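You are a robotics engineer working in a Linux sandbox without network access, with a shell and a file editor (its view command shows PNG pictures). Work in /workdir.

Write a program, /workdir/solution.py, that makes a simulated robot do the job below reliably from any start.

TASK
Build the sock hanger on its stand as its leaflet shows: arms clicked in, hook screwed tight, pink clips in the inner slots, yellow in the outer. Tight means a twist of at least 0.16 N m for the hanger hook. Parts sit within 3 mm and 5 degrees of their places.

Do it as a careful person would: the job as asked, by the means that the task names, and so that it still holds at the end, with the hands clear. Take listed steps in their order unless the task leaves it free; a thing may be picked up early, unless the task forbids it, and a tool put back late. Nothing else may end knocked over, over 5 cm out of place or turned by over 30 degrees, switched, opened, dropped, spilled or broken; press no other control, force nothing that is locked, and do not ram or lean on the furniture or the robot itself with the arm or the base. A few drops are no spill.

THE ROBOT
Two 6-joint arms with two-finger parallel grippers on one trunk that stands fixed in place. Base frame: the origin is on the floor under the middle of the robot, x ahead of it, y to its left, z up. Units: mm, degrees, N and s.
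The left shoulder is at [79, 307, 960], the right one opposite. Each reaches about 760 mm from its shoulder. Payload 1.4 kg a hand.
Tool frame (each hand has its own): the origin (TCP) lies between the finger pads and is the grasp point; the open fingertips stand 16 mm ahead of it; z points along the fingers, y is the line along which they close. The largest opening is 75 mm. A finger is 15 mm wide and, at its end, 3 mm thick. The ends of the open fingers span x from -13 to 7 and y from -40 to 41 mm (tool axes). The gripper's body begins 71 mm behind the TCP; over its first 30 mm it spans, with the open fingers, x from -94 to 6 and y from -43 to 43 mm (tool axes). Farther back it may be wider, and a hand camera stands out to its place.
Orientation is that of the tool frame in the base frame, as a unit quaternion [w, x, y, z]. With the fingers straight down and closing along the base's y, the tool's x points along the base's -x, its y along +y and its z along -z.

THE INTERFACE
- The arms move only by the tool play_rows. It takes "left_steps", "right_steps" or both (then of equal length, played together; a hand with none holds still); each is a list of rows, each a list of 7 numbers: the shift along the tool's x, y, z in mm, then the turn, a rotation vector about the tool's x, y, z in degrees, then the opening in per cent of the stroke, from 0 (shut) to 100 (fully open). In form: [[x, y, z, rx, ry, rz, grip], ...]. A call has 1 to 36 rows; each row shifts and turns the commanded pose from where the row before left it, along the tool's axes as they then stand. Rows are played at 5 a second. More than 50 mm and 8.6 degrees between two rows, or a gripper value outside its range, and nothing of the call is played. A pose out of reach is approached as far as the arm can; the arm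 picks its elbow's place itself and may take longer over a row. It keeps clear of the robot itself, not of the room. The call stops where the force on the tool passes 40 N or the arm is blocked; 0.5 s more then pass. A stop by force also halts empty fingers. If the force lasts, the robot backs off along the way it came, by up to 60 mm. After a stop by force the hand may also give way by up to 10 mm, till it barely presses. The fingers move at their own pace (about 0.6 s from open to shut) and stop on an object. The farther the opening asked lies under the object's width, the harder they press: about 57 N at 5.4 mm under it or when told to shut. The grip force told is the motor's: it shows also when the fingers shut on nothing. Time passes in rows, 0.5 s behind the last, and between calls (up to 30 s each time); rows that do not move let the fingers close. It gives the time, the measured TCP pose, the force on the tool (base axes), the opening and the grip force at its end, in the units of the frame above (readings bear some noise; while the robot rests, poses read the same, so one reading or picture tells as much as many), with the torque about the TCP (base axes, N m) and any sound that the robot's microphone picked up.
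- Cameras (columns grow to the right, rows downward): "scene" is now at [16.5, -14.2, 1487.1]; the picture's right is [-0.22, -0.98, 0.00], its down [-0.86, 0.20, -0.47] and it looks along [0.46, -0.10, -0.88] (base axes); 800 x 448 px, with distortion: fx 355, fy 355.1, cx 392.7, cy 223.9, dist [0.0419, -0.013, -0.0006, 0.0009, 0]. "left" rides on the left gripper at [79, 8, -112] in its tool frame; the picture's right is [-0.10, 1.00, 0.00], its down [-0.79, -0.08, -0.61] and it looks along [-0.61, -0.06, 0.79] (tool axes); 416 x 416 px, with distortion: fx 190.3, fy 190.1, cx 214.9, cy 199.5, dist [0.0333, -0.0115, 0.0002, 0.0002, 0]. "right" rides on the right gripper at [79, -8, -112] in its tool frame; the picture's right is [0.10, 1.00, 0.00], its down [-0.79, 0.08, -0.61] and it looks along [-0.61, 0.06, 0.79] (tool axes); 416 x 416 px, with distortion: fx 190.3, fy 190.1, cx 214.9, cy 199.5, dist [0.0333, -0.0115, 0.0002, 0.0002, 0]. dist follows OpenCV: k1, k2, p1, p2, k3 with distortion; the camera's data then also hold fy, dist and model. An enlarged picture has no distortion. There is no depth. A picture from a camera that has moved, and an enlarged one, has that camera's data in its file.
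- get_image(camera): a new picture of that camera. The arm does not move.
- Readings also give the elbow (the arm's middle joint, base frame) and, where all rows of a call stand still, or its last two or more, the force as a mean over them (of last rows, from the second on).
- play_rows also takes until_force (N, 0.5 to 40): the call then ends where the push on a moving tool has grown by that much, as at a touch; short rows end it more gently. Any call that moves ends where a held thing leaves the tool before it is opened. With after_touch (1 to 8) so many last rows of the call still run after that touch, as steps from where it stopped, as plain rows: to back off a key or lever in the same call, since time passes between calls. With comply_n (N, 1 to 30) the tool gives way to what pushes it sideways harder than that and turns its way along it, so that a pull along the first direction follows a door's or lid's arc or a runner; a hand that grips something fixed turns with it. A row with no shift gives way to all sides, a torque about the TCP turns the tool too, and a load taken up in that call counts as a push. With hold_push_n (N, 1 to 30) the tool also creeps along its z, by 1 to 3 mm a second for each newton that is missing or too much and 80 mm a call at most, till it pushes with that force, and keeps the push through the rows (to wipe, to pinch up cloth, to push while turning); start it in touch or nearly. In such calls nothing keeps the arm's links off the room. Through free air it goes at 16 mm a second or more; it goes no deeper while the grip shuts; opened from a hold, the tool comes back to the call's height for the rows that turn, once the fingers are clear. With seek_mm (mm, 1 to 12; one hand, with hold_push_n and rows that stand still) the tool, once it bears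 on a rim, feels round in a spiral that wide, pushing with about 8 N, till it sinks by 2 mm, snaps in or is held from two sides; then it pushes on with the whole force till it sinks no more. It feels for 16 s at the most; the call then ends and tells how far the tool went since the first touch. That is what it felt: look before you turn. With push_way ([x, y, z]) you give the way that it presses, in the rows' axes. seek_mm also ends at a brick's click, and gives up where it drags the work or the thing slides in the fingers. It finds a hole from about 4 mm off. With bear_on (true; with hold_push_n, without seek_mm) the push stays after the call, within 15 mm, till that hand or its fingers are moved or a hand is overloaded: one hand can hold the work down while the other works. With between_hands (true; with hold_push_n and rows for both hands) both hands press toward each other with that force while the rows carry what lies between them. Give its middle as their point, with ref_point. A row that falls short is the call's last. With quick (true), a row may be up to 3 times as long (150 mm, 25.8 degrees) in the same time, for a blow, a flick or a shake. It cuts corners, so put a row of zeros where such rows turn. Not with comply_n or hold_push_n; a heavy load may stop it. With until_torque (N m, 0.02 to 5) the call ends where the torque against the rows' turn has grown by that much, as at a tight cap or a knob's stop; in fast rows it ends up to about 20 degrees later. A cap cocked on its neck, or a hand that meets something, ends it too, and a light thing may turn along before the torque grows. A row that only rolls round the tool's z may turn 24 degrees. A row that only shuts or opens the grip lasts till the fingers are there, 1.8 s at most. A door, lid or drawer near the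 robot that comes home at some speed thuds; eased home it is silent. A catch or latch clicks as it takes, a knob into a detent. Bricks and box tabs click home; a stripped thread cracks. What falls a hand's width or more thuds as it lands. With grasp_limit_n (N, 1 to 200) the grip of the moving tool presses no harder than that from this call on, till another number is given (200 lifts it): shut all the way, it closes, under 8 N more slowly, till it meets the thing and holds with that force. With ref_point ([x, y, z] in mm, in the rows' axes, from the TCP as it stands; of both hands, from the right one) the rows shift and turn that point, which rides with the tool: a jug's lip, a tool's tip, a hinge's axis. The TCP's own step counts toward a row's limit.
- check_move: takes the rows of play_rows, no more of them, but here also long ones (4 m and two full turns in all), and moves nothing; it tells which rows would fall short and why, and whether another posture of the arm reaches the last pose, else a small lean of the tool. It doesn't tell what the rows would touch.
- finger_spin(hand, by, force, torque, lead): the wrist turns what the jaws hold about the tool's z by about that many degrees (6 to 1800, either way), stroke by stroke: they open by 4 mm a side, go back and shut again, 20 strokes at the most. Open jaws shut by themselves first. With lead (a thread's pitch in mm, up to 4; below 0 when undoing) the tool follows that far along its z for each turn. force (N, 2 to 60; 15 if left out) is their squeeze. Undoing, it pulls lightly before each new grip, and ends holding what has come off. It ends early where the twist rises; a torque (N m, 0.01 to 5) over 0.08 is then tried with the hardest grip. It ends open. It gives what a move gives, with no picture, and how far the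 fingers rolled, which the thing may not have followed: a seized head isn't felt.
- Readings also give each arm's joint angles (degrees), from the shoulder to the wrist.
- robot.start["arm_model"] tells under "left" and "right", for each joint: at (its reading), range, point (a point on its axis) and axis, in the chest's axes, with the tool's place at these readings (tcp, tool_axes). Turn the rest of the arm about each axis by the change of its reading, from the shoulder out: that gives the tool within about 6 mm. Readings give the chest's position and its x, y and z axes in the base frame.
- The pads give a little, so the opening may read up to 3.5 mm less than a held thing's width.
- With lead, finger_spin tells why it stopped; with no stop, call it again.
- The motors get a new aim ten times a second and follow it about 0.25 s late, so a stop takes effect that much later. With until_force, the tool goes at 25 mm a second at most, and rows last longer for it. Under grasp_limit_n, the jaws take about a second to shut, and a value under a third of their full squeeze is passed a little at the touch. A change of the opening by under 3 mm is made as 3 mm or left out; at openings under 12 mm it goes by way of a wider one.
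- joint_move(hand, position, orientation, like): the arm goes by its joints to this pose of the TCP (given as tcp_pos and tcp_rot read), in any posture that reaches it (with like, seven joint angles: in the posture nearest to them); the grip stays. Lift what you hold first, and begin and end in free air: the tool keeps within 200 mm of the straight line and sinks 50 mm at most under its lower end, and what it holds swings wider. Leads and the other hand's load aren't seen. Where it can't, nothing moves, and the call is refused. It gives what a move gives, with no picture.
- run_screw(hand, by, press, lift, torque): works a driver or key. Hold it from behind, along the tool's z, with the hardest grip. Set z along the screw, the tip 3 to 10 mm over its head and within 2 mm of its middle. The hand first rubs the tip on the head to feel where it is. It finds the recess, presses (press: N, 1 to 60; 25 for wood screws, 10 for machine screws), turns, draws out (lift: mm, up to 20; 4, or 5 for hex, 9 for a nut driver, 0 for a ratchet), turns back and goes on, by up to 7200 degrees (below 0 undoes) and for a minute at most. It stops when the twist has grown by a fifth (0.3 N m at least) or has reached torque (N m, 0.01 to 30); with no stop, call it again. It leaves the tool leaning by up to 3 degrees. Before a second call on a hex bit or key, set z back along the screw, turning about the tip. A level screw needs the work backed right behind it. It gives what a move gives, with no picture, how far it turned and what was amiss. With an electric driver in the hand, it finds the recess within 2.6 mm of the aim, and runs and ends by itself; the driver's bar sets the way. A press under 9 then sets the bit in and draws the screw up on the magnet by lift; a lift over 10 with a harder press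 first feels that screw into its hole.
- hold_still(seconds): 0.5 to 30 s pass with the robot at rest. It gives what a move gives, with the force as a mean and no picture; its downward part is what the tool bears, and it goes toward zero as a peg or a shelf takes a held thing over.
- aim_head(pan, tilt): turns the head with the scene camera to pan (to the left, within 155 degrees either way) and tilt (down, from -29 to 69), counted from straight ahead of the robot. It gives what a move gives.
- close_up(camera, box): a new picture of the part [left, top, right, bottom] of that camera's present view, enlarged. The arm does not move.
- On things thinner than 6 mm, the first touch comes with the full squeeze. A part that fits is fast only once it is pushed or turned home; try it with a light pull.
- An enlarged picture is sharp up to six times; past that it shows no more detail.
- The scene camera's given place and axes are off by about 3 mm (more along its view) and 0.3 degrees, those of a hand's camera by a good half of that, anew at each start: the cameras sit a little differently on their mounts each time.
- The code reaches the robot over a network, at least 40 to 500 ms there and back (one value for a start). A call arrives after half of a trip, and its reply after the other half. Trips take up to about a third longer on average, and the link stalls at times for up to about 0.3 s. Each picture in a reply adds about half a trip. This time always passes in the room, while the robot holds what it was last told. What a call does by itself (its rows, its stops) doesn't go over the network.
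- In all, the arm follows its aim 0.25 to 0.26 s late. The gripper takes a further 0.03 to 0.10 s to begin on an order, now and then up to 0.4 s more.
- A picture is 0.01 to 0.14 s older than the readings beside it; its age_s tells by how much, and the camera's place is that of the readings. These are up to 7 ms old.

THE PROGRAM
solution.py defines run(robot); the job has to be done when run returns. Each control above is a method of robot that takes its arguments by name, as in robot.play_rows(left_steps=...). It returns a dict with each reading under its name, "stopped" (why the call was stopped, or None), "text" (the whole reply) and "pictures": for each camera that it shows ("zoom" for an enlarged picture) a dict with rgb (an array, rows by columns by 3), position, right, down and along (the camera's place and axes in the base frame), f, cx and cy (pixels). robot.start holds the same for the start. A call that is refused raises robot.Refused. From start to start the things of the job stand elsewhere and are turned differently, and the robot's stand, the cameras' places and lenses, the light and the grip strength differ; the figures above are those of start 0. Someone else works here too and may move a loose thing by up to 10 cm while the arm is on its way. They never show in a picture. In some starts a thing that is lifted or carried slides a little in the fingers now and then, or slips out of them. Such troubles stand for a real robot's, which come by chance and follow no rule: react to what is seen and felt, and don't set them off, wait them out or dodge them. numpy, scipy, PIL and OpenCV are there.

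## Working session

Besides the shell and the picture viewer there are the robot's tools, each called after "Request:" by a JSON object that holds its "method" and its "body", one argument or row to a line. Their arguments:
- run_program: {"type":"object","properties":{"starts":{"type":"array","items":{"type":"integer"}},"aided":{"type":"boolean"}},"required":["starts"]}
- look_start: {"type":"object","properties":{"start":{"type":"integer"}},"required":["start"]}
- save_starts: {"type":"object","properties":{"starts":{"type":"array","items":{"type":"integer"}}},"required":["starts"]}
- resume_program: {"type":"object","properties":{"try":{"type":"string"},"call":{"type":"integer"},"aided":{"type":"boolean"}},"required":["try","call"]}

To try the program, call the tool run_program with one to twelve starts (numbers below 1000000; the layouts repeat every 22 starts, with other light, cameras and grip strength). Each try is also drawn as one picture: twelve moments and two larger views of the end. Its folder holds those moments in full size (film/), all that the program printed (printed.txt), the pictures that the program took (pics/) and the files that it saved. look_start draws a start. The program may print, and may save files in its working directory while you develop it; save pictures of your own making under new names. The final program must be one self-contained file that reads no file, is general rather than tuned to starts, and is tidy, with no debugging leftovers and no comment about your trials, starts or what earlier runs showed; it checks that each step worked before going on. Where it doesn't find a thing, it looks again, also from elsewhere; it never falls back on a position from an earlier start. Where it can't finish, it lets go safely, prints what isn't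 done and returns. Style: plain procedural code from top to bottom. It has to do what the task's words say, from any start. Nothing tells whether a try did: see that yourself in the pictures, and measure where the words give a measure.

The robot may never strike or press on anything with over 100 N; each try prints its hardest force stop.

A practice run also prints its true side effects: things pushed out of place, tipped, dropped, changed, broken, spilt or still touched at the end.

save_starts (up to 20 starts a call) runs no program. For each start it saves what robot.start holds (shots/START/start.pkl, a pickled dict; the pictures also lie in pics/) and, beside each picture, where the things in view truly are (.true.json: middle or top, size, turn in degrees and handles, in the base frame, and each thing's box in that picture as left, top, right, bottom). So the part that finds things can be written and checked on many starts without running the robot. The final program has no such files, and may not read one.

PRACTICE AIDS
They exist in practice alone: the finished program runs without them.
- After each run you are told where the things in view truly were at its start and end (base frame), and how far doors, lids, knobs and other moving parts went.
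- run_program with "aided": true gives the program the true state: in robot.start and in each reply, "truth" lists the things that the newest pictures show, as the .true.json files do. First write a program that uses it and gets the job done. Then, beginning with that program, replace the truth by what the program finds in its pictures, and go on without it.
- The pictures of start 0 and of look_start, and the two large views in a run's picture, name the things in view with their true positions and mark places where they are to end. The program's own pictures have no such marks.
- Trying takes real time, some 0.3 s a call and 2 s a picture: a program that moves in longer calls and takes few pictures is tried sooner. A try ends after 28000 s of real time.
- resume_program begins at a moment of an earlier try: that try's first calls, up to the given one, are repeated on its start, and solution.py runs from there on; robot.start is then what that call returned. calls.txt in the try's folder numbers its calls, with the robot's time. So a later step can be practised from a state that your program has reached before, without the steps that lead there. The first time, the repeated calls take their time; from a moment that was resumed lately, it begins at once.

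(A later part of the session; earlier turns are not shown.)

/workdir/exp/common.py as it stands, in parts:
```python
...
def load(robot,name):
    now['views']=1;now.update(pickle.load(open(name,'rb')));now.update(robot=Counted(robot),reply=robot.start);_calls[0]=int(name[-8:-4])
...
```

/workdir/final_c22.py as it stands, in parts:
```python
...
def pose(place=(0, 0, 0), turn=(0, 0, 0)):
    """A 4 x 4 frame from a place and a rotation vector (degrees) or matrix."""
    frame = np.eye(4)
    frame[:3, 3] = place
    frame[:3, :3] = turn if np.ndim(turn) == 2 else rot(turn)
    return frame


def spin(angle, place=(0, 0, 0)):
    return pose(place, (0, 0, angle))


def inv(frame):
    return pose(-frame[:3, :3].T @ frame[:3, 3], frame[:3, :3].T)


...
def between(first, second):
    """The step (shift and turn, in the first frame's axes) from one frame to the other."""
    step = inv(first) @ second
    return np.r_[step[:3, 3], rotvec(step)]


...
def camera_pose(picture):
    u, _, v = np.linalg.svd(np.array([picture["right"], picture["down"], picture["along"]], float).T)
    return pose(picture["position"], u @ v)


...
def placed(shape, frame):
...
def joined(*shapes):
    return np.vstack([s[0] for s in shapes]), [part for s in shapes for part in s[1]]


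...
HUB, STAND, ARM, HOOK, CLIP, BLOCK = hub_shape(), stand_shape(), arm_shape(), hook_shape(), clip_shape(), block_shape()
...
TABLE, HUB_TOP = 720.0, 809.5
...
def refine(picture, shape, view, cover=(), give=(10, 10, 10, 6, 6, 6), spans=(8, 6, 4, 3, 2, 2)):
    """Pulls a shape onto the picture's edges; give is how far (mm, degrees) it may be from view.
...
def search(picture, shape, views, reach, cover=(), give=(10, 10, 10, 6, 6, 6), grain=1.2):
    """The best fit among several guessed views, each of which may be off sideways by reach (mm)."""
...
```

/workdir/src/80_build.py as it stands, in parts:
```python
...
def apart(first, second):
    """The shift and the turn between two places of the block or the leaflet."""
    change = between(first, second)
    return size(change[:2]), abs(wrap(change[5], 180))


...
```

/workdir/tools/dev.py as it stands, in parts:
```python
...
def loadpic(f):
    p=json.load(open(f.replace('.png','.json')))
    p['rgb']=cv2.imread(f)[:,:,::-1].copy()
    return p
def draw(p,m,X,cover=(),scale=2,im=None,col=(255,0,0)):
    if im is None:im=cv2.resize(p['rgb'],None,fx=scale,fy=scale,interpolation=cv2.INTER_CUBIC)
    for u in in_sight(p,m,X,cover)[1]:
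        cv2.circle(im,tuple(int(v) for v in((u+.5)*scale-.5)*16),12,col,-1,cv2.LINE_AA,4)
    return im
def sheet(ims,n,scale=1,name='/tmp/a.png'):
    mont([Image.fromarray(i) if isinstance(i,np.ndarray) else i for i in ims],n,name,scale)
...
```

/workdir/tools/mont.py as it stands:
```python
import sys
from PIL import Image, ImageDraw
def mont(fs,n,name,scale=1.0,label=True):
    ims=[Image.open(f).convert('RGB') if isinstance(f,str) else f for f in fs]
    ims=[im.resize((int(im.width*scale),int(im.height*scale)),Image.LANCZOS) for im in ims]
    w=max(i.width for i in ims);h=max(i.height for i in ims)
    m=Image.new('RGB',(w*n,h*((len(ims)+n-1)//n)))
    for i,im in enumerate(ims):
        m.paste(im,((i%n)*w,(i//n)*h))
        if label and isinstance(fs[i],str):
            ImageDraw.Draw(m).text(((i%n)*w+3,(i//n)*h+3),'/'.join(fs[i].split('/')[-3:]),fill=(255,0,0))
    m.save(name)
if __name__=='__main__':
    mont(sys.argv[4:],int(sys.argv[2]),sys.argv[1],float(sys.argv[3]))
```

View /workdir/runs/068_start190/film.png

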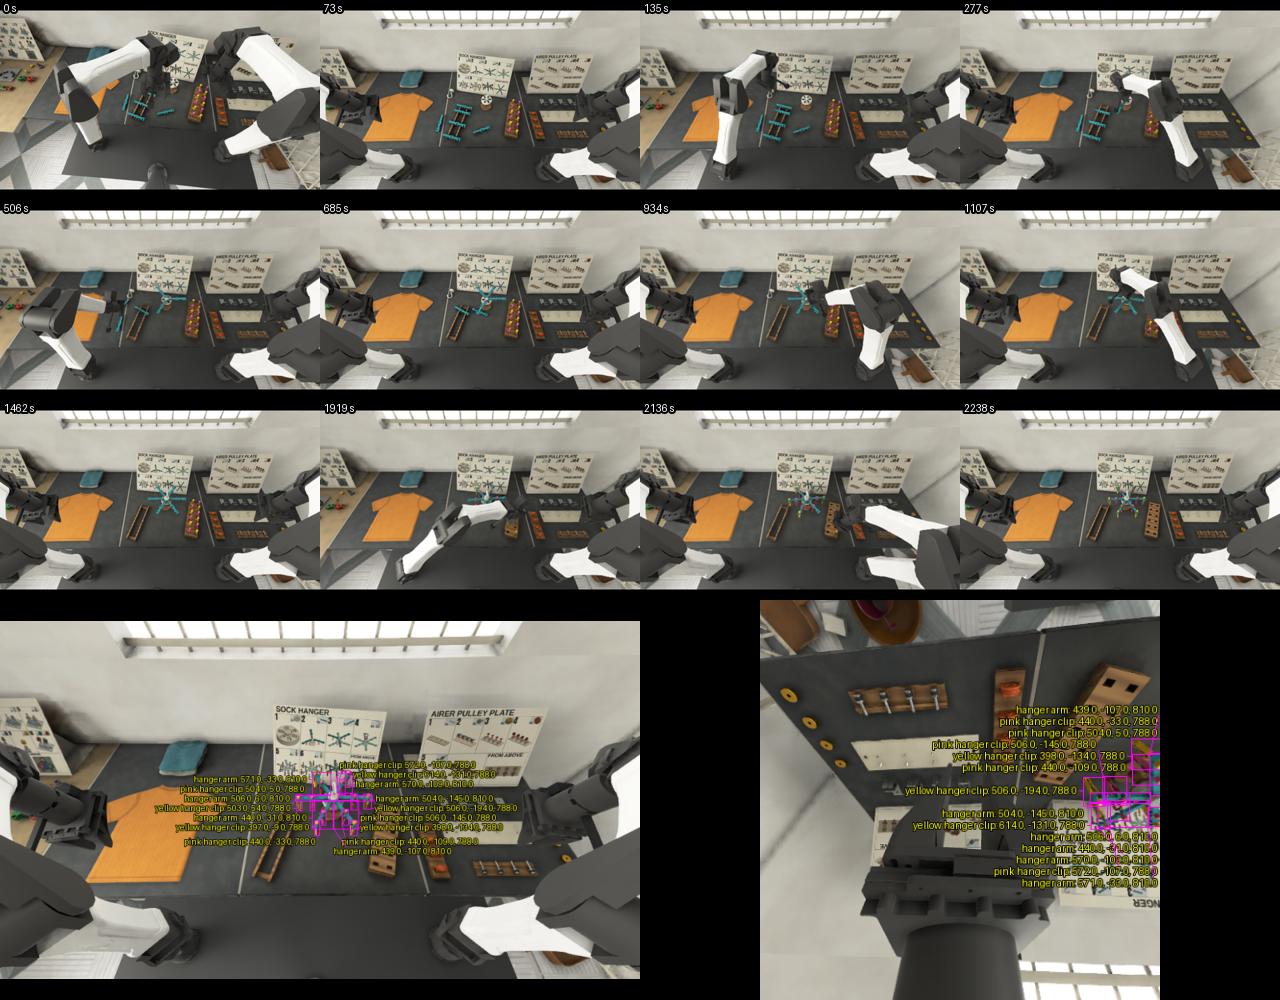

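```bash
cd /workdir; cat > /tmp/fin2.py <<'E'
exec(open('/workdir/tools/dev.py').read())
_p=print
def print(*a):pass
whole=joined(HUB,*[placed(ARM,spin(60*k)) for k in range(6)])
home=spin(-103.2,(456.2,-237.2,TABLE))
s=pickle.load(open('runs/062_start162/sv1036.pkl','rb'));_p('TABLE',TABLE,'HUB_TOP',HUB_TOP,'block z',s['block'][2,3],'hub z',s['hub'][2,3])
ims=[]
for run,yaw in (('068_start228',29.2),('068_start250',30.1),('066_start184',30),('067_start206',29.5)):
    d=f'runs/{run}/pics/';ns=sorted(int(f.split('/')[-1].split('_')[0]) for f in glob.glob(d+'*_scene.png'))
    H=spin(yaw,(505,-120,HUB_TOP));pe=loadpic(d+'%03d_zoom.png'%(ns[-1]+5));C0=camera_pose(pe)
    ps=loadpic(d+'%03d_zoom.png'%(ns[2]+5));same=np.allclose(camera_pose(ps),C0,atol=.3)
    f=search(pe,whole,[inv(C0)@H@spin(t) for t in range(-4,5,2)],20,(),(10,10,10,1,1,3))
    for tag,C in (('given',C0),('shifted',pose((H-C0@f['view'])[:3,3])@C0)):
        flat=(10,10,.01,.01,.01,3)
        a=search(ps,BLOCK,[inv(C)@home@pose((x,y,0)) for x in (-6,6) for y in (-6,6)],12,(),flat);a=refine(ps,BLOCK,a['view'],(),flat)
        cov=placed(whole,f['view'])[1]
        g=search(pe,BLOCK,[inv(C)@home@spin(t,(x,y,0)) for t in (-15,-10,-5,0,18) for x in (40,55) for y in (-10,10)],12,cov,flat);g=refine(pe,BLOCK,g['view'],cov,flat)
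        _p(run,tag,same,'shares',round(a['share'],2),round(g['share'],2),'start vs truth',between(home,C@a['view'])[[0,1,2,5]].round(1),'end vs start',between(C@a['view'],C@g['view'])[[0,1,5]].round(1),np.round(apart(C@a['view'],C@g['view']),1),flush=True)
    if run[:3]=='068':ims+=[draw(ps,BLOCK,a['view'])[:,900:],draw(pe,BLOCK,g['view'],cov)[:,900:]]
sheet(ims,2,0.8)
E
timeout 200 python3 /tmp/fin2.py
```

```text
TABLE 720.0 HUB_TOP 809.5 block z 721.5575344026172 hub z 809.5
068_start228 given True shares 0.65 0.81 start vs truth [ 0.  14.1  4.7  0.2] end vs start [ 47.3   1.  -12.1] [47.3 12.1]
068_start228 shifted True shares 0.69 0.8 start vs truth [-0.5 20.7  5.1  0.3] end vs start [ 46.9  -0.2 -12.2] [46.9 12.2]
068_start250 given True shares 0.76 0.96 start vs truth [ 4.5 20.   9.7 -0.5] end vs start [48.3 -0.3 -9.9] [48.3  9.9]
068_start250 shifted True shares 0.72 0.96 start vs truth [-0.8 18.2  5.7 -0.6] end vs start [48.3 -0.1 -9.8] [48.3  9.8]
066_start184 given True shares 0.49 1.0 start vs truth [-2.9 -3.6  0.  -0.1] end vs start [ 44.4  25.6 -14.5] [51.3 14.5]
066_start184 shifted True shares 0.73 1.0 start vs truth [-1.4 18.6  5.1 -0.2] end vs start [ 45.3   0.3 -14.4] [45.3 14.4]
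067_start206 given True shares 0.46 0.75 start vs truth [-6.  -3.3  2.5  0.1] end vs start [71.3  5.4 18.4] [71.5 18.4]
067_start206 shifted True shares 0.7 0.76 start vs truth [-1.2 19.3  5.8 -0. ] end vs start [ 71.7 -21.8  18.6] [74.9 18.6]
```

View /tmp/a.png

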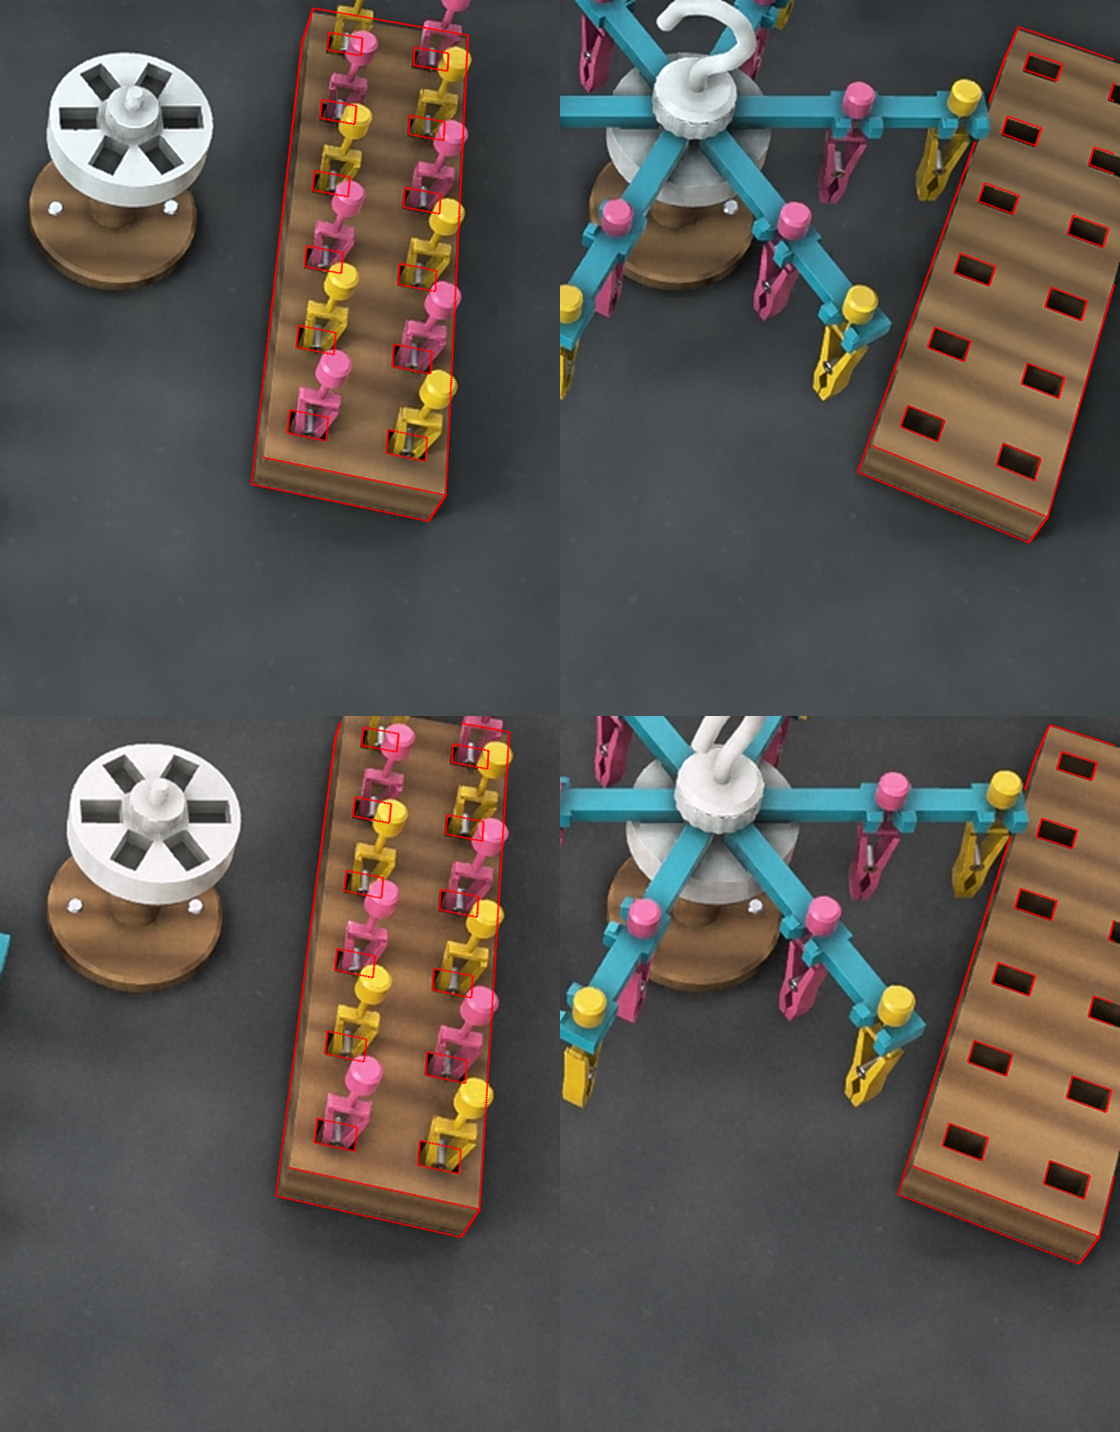

